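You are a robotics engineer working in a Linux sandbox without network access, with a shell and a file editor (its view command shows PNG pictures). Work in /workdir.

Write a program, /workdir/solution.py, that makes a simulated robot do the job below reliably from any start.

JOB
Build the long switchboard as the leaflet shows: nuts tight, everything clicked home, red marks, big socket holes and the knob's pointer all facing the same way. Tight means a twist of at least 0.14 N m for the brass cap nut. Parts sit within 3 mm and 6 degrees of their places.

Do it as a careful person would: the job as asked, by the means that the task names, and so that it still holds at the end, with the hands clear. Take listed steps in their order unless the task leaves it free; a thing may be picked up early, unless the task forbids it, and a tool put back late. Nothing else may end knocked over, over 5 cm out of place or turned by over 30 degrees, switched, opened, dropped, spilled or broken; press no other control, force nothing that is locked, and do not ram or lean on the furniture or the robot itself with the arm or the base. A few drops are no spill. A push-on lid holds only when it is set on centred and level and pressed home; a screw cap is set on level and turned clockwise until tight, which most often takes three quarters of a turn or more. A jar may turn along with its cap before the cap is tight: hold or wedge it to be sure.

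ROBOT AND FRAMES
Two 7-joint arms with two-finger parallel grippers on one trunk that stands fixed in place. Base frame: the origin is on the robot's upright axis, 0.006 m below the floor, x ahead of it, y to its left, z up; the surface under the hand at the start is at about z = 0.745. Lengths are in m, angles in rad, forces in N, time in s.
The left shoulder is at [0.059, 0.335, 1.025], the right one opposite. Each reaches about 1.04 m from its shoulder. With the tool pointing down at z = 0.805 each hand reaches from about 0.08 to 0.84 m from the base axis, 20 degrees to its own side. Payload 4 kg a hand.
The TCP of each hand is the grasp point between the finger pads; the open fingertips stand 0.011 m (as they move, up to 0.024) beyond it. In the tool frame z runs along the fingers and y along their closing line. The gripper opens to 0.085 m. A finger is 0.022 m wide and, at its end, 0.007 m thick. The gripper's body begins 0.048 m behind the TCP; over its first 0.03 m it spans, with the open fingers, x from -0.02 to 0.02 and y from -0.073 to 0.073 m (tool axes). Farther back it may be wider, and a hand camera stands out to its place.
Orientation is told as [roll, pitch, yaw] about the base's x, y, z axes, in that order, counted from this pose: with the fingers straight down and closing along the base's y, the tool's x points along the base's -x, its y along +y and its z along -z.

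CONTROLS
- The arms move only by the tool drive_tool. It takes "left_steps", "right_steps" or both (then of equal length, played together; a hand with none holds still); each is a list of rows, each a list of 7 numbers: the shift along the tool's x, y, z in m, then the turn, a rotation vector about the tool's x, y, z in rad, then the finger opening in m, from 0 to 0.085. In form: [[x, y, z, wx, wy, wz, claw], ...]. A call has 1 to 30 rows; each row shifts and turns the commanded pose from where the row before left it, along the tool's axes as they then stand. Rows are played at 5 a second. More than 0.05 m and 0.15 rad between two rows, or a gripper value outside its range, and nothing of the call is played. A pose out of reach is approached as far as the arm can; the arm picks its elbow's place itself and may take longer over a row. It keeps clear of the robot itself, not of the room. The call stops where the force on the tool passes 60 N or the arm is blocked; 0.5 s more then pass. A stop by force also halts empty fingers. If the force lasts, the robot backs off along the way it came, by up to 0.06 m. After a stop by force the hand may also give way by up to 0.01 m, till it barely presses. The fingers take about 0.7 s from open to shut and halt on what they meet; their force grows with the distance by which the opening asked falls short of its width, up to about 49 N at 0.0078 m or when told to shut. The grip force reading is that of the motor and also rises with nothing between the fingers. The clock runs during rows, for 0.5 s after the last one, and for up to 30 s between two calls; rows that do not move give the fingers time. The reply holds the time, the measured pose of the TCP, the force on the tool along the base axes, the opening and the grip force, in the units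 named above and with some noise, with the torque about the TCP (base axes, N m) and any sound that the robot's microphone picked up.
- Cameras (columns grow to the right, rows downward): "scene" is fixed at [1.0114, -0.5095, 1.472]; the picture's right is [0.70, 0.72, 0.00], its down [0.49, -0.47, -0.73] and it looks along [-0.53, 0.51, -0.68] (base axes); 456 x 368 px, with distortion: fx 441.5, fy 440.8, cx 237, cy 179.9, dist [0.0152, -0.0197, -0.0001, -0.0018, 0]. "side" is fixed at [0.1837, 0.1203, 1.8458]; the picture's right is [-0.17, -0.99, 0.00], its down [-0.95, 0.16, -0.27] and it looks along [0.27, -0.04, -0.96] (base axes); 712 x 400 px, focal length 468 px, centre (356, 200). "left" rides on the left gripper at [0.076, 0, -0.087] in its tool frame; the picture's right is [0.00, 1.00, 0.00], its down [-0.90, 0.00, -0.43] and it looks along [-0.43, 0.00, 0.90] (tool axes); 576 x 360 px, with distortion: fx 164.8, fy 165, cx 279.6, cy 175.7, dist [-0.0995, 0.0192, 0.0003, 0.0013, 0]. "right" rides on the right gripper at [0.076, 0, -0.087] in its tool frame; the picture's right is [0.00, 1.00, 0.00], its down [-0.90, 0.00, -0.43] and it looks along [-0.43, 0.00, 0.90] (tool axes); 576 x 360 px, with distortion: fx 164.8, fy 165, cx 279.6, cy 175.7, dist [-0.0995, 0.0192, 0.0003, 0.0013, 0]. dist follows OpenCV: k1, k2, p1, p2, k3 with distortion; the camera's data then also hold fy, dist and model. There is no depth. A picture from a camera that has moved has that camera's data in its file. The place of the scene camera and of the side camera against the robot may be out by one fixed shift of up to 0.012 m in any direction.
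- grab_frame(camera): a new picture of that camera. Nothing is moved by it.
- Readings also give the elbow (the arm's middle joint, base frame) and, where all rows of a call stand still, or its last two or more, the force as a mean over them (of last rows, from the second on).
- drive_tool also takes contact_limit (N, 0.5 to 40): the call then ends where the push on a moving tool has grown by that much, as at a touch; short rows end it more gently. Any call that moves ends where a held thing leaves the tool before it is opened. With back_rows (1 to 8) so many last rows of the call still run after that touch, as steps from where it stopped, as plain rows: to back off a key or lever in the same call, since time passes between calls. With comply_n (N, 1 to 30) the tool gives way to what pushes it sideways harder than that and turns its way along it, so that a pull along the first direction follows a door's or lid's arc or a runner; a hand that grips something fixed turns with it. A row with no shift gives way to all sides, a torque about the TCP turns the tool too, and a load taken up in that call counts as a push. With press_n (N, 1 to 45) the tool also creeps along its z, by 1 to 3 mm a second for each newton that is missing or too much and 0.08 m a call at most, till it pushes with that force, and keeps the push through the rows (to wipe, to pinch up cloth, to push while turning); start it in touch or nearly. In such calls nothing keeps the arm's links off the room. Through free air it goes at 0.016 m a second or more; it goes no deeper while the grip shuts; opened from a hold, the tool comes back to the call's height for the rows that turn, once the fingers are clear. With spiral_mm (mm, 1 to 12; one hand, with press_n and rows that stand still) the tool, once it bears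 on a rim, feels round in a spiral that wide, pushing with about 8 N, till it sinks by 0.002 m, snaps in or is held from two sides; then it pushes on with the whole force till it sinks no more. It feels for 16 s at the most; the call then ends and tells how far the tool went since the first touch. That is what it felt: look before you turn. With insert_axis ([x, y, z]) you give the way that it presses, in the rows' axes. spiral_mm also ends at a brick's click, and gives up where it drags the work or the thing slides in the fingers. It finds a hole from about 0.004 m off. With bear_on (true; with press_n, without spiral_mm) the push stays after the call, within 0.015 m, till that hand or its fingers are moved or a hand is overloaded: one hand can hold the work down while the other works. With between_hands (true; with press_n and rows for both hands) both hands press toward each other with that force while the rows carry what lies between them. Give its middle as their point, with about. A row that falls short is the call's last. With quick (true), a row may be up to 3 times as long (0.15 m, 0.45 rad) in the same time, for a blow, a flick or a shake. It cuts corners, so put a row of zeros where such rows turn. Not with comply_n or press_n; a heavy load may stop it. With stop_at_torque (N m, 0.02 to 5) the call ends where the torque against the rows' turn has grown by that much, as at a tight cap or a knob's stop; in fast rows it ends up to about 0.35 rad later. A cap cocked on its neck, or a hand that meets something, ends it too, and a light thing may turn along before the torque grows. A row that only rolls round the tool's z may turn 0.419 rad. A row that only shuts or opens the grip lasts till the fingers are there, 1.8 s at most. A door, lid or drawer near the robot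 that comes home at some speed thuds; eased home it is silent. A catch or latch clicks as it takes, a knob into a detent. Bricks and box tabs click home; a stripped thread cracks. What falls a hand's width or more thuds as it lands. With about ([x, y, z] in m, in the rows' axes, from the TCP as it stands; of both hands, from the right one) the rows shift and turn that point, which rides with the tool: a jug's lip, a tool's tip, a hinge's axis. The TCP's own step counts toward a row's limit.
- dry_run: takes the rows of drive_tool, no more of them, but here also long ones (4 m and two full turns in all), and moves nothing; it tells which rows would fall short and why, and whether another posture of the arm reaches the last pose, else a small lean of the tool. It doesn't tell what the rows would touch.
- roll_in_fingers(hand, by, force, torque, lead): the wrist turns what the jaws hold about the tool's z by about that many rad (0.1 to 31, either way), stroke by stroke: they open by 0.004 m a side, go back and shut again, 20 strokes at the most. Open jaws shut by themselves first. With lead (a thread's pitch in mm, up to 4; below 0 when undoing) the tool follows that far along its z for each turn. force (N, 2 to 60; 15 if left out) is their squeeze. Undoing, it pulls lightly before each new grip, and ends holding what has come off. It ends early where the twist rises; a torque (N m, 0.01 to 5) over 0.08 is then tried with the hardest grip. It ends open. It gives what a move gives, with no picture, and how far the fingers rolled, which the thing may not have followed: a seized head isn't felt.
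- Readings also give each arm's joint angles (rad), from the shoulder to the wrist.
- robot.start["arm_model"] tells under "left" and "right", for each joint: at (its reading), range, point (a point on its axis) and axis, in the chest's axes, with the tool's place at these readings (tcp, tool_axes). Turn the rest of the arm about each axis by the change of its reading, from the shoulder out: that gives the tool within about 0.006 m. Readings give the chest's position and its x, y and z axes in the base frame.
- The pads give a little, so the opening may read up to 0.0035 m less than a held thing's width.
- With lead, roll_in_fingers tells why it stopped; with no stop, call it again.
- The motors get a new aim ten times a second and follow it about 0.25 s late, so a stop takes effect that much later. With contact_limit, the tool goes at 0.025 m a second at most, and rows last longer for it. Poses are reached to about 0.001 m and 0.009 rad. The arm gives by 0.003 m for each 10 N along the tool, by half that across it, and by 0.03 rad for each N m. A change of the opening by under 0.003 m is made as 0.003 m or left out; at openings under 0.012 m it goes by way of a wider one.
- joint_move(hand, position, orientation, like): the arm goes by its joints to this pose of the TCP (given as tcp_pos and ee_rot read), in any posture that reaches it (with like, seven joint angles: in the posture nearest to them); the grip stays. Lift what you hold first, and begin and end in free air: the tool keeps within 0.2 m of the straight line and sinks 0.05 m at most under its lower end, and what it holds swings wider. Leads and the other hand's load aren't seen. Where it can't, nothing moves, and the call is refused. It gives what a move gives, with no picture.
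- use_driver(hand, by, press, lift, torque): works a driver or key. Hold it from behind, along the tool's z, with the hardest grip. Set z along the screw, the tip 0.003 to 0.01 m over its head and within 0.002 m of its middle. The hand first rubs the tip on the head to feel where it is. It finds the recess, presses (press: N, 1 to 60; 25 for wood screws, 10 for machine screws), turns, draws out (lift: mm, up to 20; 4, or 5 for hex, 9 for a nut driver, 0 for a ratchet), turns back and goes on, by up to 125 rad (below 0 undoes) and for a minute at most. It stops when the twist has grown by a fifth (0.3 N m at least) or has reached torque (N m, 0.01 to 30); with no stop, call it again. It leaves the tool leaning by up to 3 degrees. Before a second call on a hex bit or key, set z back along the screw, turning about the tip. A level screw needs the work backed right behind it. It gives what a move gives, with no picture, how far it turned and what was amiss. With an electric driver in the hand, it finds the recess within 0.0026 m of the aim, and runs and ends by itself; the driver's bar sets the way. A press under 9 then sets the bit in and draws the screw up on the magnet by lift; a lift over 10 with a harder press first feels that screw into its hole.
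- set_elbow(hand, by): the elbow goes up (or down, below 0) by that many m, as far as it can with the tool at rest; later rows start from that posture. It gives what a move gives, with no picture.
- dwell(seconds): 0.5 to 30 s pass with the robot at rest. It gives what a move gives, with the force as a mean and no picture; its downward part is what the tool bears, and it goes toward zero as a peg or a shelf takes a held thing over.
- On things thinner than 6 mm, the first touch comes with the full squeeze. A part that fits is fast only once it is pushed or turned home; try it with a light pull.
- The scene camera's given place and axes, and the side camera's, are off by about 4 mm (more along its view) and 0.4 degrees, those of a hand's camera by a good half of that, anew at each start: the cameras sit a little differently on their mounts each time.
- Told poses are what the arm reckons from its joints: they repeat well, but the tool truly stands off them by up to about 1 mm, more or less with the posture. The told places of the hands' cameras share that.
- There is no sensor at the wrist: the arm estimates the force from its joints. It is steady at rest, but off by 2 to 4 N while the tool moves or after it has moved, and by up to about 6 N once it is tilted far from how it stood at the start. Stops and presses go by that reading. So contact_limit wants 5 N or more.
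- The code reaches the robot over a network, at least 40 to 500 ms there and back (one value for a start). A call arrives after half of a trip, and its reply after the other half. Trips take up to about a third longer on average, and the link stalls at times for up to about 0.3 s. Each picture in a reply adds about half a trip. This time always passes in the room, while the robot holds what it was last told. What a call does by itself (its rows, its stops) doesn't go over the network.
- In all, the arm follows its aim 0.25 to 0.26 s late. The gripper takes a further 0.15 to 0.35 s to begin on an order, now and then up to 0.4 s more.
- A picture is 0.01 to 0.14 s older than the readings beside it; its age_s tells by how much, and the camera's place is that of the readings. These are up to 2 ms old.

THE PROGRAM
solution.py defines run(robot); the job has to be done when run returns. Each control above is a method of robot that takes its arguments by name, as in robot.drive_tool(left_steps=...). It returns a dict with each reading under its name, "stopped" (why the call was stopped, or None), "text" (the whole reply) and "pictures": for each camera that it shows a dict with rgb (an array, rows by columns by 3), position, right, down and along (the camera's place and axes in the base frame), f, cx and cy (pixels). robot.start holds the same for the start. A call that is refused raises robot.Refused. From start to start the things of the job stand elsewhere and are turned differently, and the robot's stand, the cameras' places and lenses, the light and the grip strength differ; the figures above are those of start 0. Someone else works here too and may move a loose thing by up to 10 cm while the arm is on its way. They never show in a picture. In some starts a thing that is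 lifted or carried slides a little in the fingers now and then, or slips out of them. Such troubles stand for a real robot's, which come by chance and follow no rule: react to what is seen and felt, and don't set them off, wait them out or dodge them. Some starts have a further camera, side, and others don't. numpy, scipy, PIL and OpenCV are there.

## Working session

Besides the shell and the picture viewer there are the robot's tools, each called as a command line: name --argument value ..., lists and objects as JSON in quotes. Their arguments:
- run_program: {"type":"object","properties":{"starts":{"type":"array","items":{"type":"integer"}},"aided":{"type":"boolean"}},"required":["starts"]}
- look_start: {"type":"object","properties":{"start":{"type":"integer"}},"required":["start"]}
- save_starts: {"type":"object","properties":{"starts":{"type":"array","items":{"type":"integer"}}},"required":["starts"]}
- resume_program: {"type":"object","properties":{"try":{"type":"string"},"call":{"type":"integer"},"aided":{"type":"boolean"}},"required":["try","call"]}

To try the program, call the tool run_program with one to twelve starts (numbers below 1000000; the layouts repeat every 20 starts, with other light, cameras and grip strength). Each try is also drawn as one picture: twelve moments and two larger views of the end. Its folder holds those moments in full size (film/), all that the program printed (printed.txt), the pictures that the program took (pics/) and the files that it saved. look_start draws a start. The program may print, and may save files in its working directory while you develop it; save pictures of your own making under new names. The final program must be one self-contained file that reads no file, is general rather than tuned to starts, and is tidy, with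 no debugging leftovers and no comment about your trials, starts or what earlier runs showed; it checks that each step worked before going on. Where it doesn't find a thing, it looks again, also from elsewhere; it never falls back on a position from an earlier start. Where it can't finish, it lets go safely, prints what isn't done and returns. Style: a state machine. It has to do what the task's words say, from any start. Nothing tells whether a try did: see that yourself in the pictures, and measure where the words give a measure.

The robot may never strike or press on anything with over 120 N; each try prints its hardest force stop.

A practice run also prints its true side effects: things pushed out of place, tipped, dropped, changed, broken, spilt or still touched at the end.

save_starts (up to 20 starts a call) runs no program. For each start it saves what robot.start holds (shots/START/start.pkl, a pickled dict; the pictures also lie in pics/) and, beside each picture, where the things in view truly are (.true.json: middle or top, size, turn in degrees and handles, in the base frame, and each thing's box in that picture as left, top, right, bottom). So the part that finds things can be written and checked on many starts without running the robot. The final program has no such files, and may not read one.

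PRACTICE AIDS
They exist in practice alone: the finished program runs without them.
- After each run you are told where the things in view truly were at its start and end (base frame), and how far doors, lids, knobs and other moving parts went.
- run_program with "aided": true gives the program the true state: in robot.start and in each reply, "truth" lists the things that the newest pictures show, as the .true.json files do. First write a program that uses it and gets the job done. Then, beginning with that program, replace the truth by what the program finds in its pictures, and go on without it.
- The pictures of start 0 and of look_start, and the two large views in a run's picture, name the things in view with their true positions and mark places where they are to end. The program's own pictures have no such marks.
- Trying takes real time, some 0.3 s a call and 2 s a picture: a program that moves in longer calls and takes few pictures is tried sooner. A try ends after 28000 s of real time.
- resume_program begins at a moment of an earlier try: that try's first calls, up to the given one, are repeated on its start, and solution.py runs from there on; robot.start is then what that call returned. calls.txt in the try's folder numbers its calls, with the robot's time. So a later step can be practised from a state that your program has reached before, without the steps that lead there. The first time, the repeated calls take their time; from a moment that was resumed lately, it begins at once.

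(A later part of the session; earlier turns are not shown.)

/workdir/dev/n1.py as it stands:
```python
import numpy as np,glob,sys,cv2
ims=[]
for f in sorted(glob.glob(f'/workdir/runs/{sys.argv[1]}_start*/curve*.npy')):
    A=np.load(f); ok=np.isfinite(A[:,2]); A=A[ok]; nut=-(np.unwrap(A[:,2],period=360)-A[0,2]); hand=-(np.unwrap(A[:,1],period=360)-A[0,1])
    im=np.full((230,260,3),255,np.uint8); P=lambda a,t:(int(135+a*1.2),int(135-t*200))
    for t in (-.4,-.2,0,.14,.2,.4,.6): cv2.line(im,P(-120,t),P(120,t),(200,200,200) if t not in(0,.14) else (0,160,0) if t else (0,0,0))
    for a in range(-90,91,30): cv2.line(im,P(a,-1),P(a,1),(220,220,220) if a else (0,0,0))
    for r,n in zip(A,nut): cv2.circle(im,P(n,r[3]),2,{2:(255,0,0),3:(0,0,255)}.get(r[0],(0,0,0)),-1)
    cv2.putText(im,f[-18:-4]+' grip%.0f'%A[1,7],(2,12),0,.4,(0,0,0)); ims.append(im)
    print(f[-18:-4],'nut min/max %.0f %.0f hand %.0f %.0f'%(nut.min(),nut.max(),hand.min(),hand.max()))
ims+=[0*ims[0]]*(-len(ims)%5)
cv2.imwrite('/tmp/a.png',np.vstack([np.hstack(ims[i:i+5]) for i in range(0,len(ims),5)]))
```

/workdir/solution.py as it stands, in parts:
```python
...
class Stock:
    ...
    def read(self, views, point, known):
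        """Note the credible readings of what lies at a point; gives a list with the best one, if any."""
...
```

run_program --starts '[0,63,67,68,70]' --aided true

```text
start 0: the program ran to its end; ended at 956 s after 383 calls; force stops 0; side effects: none; picture: runs/036_start0/film.png
truly, at the start (base frame, m): long cover plate middle [0.468, 0.011, 0.772], turned -85.0 degrees; brass cap nut middle [0.428, -0.356, 0.764], turned -80.0 degrees; brass cap nut middle [0.499, -0.259, 0.764], turned -59.0 degrees; clip-in socket middle [0.596, -0.209, 0.769], turned -85.0 degrees; clip-in socket middle [0.684, -0.247, 0.756], turned -88.0 degrees; clip-in switch middle [0.643, 0.302, 0.757], turned 118.0 degrees; clip-in switch middle [0.633, 0.397, 0.757], turned -106.0 degrees; clip-in switch middle [0.553, 0.297, 0.771], turned -85.0 degrees; clip-in switch middle [0.558, 0.244, 0.771], turned -85.0 degrees; clip-in switch middle [0.38, 0.179, 0.769], turned -159.0 degrees; fuse holder middle [0.42, 0.473, 0.756], turned 136.0 degrees; pilot lamp module middle [0.486, 0.415, 0.769], turned 87.0 degrees; fan speed module middle [0.487, -0.426, 0.768], turned -84.0 degrees; fuse carrier middle [0.367, 0.062, 0.756], turned -160.0 degrees; fan speed knob middle [0.385, -0.267, 0.753], turned 111.0 degrees; long varnished back box middle [0.577, 0.02, 0.786], turned -85.0 degrees
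truly, at the end (base frame, m): long cover plate middle [0.576, 0.018, 0.804], turned -85.0 degrees; brass cap nut middle [0.59, -0.143, 0.812], turned -133.0 degrees; brass cap nut middle [0.563, 0.181, 0.812], turned -79.0 degrees; clip-in socket middle [0.596, -0.209, 0.769], turned -85.0 degrees; clip-in socket middle [0.684, -0.247, 0.756], turned -88.0 degrees; clip-in switch middle [0.643, 0.302, 0.757], turned 118.0 degrees; clip-in switch middle [0.633, 0.397, 0.757], turned -106.0 degrees; clip-in switch middle [0.553, 0.297, 0.771], turned -85.0 degrees; clip-in switch middle [0.558, 0.244, 0.771], turned -85.0 degrees; clip-in switch middle [0.38, 0.179, 0.769], turned -159.0 degrees; fuse holder middle [0.42, 0.473, 0.756], turned 136.0 degrees; pilot lamp module middle [0.487, 0.415, 0.769], turned 87.0 degrees; fan speed module middle [0.487, -0.428, 0.767], turned -85.0 degrees; fuse carrier middle [0.367, 0.066, 0.752], turned -158.0 degrees; fan speed knob middle [0.385, -0.267, 0.753], turned 111.0 degrees; long varnished back box middle [0.576, 0.019, 0.786], turned -85.0 degrees

start 63: the program ran to its end; ended at 843 s after 411 calls; force stops 0; side effects: none; picture: runs/036_start63/film.png
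truly, at the start (base frame, m): long cover plate middle [0.393, 0.05, 0.771], turned -88.0 degrees; brass cap nut middle [0.302, -0.331, 0.752], turned 56.0 degrees; brass cap nut middle [0.365, -0.303, 0.763], turned -136.0 degrees; clip-in socket middle [0.504, -0.166, 0.768], turned -88.0 degrees; clip-in socket middle [0.587, -0.341, 0.761], turned 104.0 degrees; clip-in switch middle [0.485, 0.421, 0.769], turned -88.0 degrees; clip-in switch middle [0.528, 0.386, 0.768], turned -109.0 degrees; clip-in switch middle [0.578, 0.296, 0.754], turned 27.0 degrees; clip-in switch middle [0.49, 0.267, 0.769], turned -88.0 degrees; clip-in switch middle [0.565, 0.483, 0.756], turned -14.0 degrees; fuse holder middle [0.504, 0.513, 0.755], turned -166.0 degrees; pilot lamp module middle [0.297, 0.22, 0.756], turned 162.0 degrees; fan speed module middle [0.416, -0.368, 0.761], turned -2.0 degrees; fuse carrier middle [0.29, -0.034, 0.752], turned 144.0 degrees; fan speed knob middle [0.421, -0.3, 0.764], turned -63.0 degrees; long varnished back box middle [0.497, 0.053, 0.784], turned -88.0 degrees
truly, at the end (base frame, m): long cover plate middle [0.498, 0.055, 0.801], turned -88.0 degrees; brass cap nut middle [0.493, 0.209, 0.809], turned 113.0 degrees; brass cap nut middle [0.503, -0.101, 0.809], turned -115.0 degrees; clip-in socket middle [0.506, -0.165, 0.768], turned -88.0 degrees; clip-in socket middle [0.602, -0.341, 0.755], turned 91.0 degrees; clip-in switch middle [0.487, 0.422, 0.769], turned -88.0 degrees; clip-in switch middle [0.531, 0.388, 0.768], turned -108.0 degrees; clip-in switch middle [0.578, 0.296, 0.754], turned 27.0 degrees; clip-in switch middle [0.492, 0.268, 0.769], turned -88.0 degrees; clip-in switch middle [0.565, 0.483, 0.756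], turned -14.0 degrees; fuse holder middle [0.504, 0.513, 0.755], turned -166.0 degrees; pilot lamp module middle [0.267, 0.305, 0.756], turned 168.0 degrees; fan speed module middle [0.416, -0.368, 0.761], turned -2.0 degrees; fuse carrier middle [0.29, -0.034, 0.752], turned 144.0 degrees; fan speed knob middle [0.422, -0.299, 0.764], turned -63.0 degrees; long varnished back box middle [0.498, 0.054, 0.784], turned -88.0 degrees

start 67: the program ran to its end; ended at 762 s after 383 calls; force stops 0; side effects: none; picture: runs/036_start67/film.png
truly, at the start (base frame, m): long cover plate middle [0.516, 0.003, 0.768], turned -84.0 degrees; brass cap nut middle [0.485, -0.327, 0.759], turned 103.0 degrees; brass cap nut middle [0.453, -0.354, 0.748], turned 19.0 degrees; clip-in socket middle [0.651, -0.213, 0.765], turned -84.0 degrees; clip-in socket middle [0.742, -0.232, 0.751], turned 29.0 degrees; clip-in switch middle [0.582, 0.4, 0.766], turned -84.0 degrees; clip-in switch middle [0.675, 0.411, 0.752], turned 39.0 degrees; clip-in switch middle [0.594, 0.293, 0.766], turned -84.0 degrees; clip-in switch middle [0.697, 0.252, 0.75], turned -171.0 degrees; clip-in switch middle [0.415, 0.076, 0.752], turned 154.0 degrees; fuse holder middle [0.622, 0.481, 0.751], turned -121.0 degrees; pilot lamp module middle [0.436, 0.405, 0.765], turned -98.0 degrees; fan speed module middle [0.727, -0.421, 0.762], turned 87.0 degrees; fuse carrier middle [0.413, 0.005, 0.748], turned 20.0 degrees; fan speed knob middle [0.613, -0.402, 0.76], turned 116.0 degrees; switchboard kit board middle [0.565, 0.009, 0.755], turned -84.0 degrees
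truly, at the end (base frame, m): long cover plate middle [0.626, 0.015, 0.799], turned -84.0 degrees; brass cap nut middle [0.608, 0.177, 0.807], turned 101.0 degrees; brass cap nut middle [0.643, -0.146, 0.807], turned -32.0 degrees; clip-in socket middle [0.651, -0.213, 0.765], turned -84.0 degrees; clip-in socket middle [0.742, -0.232, 0.751], turned 29.0 degrees; clip-in switch middle [0.582, 0.4, 0.766], turned -84.0 degrees; clip-in switch middle [0.675, 0.411, 0.752], turned 39.0 degrees; clip-in switch middle [0.594, 0.293, 0.766], turned -84.0 degrees; clip-in switch middle [0.697, 0.252, 0.75], turned -171.0 degrees; clip-in switch middle [0.415, 0.076, 0.752], turned 154.0 degrees; fuse holder middle [0.622, 0.481, 0.751], turned -121.0 degrees; pilot lamp module middle [0.435, 0.405, 0.765], turned -98.0 degrees; fan speed module middle [0.727, -0.421, 0.762], turned 87.0 degrees; fuse carrier middle [0.413, 0.005, 0.748], turned 20.0 degrees; fan speed knob middle [0.613, -0.402, 0.76], turned 116.0 degrees; long varnished back box middle [0.625, 0.016, 0.782], turned -84.0 degrees

start 68: the program ran to its end; ended at 811 s after 384 calls; force stops 0; side effects: none; picture: runs/036_start68/film.png
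truly, at the start (base frame, m): long cover plate middle [0.614, -0.009, 0.763], turned -83.0 degrees; brass cap nut middle [0.675, -0.379, 0.755], turned -179.0 degrees; brass cap nut middle [0.697, -0.324, 0.755], turned 43.0 degrees; clip-in socket middle [0.746, -0.218, 0.761], turned -83.0 degrees; clip-in socket middle [0.853, -0.356, 0.747], turned 60.0 degrees; clip-in switch middle [0.765, 0.315, 0.749], turned 96.0 degrees; clip-in switch middle [0.682, 0.324, 0.762], turned 97.0 degrees; clip-in switch middle [0.75, 0.237, 0.76], turned 137.0 degrees; clip-in switch middle [0.763, 0.386, 0.749], turned -177.0 degrees; clip-in switch middle [0.481, 0.417, 0.746], turned -100.0 degrees; fuse holder middle [0.499, 0.206, 0.747], turned -2.0 degrees; pilot lamp module middle [0.617, 0.298, 0.761], turned 25.0 degrees; fan speed module middle [0.763, -0.365, 0.767], turned -83.0 degrees; fuse carrier middle [0.708, -0.43, 0.744], turned -39.0 degrees; fan speed knob middle [0.591, -0.388, 0.756], turned -84.0 degrees; switchboard kit board middle [0.661, -0.003, 0.752], turned -83.0 degrees
truly, at the end (base frame, m): long cover plate middle [0.72, 0.004, 0.794], turned -84.0 degrees; brass cap nut middle [0.737, -0.152, 0.802], turned 164.0 degrees; brass cap nut middle [0.702, 0.16, 0.802], turned 58.0 degrees; clip-in socket middle [0.746, -0.218, 0.761], turned -83.0 degrees; clip-in socket middle [0.853, -0.356, 0.747], turned 60.0 degrees; clip-in switch middle [0.765, 0.315, 0.749], turned 96.0 degrees; clip-in switch middle [0.682, 0.324, 0.762], turned 97.0 degrees; clip-in switch middle [0.75, 0.237, 0.76], turned 137.0 degrees; clip-in switch middle [0.763, 0.386, 0.749], turned -177.0 degrees; clip-in switch middle [0.481, 0.417, 0.746], turned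 -100.0 degrees; fuse holder middle [0.499, 0.206, 0.747], turned -2.0 degrees; pilot lamp module middle [0.618, 0.298, 0.761], turned 25.0 degrees; fan speed module middle [0.763, -0.364, 0.767], turned -83.0 degrees; fuse carrier middle [0.708, -0.43, 0.744], turned -39.0 degrees; fan speed knob middle [0.591, -0.388, 0.756], turned -84.0 degrees; long varnished back box middle [0.72, 0.004, 0.777], turned -84.0 degrees

start 70: the program ran to its end; ended at 965 s after 414 calls; force stops 0; side effects: none; picture: runs/036_start70/film.png
truly, at the start (base frame, m): long cover plate middle [0.609, 0.005, 0.761], turned -84.0 degrees; brass cap nut middle [0.614, -0.32, 0.753], turned -50.0 degrees; brass cap nut middle [0.543, -0.364, 0.741], turned -165.0 degrees; clip-in socket middle [0.739, -0.21, 0.758], turned -84.0 degrees; clip-in socket middle [0.841, -0.346, 0.745], turned 35.0 degrees; clip-in switch middle [0.772, 0.363, 0.754], turned 95.0 degrees; clip-in switch middle [0.683, 0.364, 0.759], turned 99.0 degrees; clip-in switch middle [0.775, 0.225, 0.746], turned -158.0 degrees; clip-in switch middle [0.692, 0.271, 0.759], turned -105.0 degrees; clip-in switch middle [0.581, 0.327, 0.759], turned -41.0 degrees; fuse holder middle [0.671, 0.472, 0.745], turned -11.0 degrees; pilot lamp module middle [0.754, 0.445, 0.746], turned 76.0 degrees; fan speed module middle [0.753, -0.36, 0.764], turned -84.0 degrees; fuse carrier middle [0.515, -0.009, 0.741], turned 158.0 degrees; fan speed knob middle [0.653, -0.399, 0.754], turned 71.0 degrees; switchboard kit board middle [0.657, 0.009, 0.749], turned -84.0 degrees
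truly, at the end (base frame, m): long cover plate middle [0.717, 0.016, 0.792], turned -85.0 degrees; brass cap nut middle [0.733, -0.143, 0.8], turned -133.0 degrees; brass cap nut middle [0.702, 0.175, 0.8], turned 98.0 degrees; clip-in socket middle [0.739, -0.21, 0.758], turned -84.0 degrees; clip-in socket middle [0.841, -0.346, 0.745], turned 35.0 degrees; clip-in switch middle [0.772, 0.363, 0.754], turned 95.0 degrees; clip-in switch middle [0.683, 0.364, 0.759], turned 99.0 degrees; clip-in switch middle [0.775, 0.225, 0.746], turned -158.0 degrees; clip-in switch middle [0.692, 0.271, 0.759], turned -105.0 degrees; clip-in switch middle [0.581, 0.328, 0.759], turned -41.0 degrees; fuse holder middle [0.671, 0.472, 0.745], turned -11.0 degrees; pilot lamp module middle [0.754, 0.445, 0.746], turned 76.0 degrees; fan speed module middle [0.753, -0.36, 0.764], turned -84.0 degrees; fuse carrier middle [0.515, -0.009, 0.741], turned 158.0 degrees; fan speed knob middle [0.653, -0.399, 0.754], turned 71.0 degrees; long varnished back box middle [0.717, 0.016, 0.775], turned -85.0 degrees
```

```bash
cd /workdir && cat src/*.py > solution.py; R=$(ls -d runs/*_start70 | tail -1 | cut -c6-8); python dev/n1.py $R; grep -h 'grip\|!!\|heard\|Error' runs/${R}_*/log.txt | tr -s ' \n' ' '
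```

```text
_start0/curve0 nut min/max -78 9 hand -70 50
_start0/curve1 nut min/max -77 11 hand -70 50
start63/curve0 nut min/max -67 10 hand -70 50
start63/curve1 nut min/max -30 2 hand -70 50
start67/curve0 nut min/max -36 8 hand -70 50
start67/curve1 nut min/max -70 4 hand -70 50
start68/curve0 nut min/max -71 10 hand -70 50
start68/curve1 nut min/max -48 8 hand -70 50
start70/curve0 nut min/max -38 11 hand -70 50
start70/curve1 nut min/max -73 10 hand -70 50
 grip 0.0125 0.0179 28.0 grip 0.0305 0.0307 0.1 grip 0.0125 0.0182 28.6 grip 0.0305 0.0304 0.1 grip 0.0116 0.018 40.9 grip 0.0296 0.0295 0.2 grip 0.0116 0.0176 35.9 grip 0.0296 0.0295 0.2 grip 0.0125 0.0183 23.4 grip 0.0305 0.0304 0.0 grip 0.0125 0.0183 23.7 grip 0.0305 0.0304 0.1 grip 0.012 0.018 26.4 grip 0.03 0.03 0.1 grip 0.012 0.018 25.9 grip 0.03 0.03 0.1 grip 0.0123 0.0176 25.7 grip 0.0303 0.0304 0.1 grip 0.0123 0.0182 25.9 grip 0.0303 0.0301 0.0 
```

```bash
cd /workdir && cat src/*.py | diff - solution.py && echo same && wc -l solution.py && python -c "import ast;ast.parse(open('solution.py').read())"
```

```text
same
2352 solution.py
```

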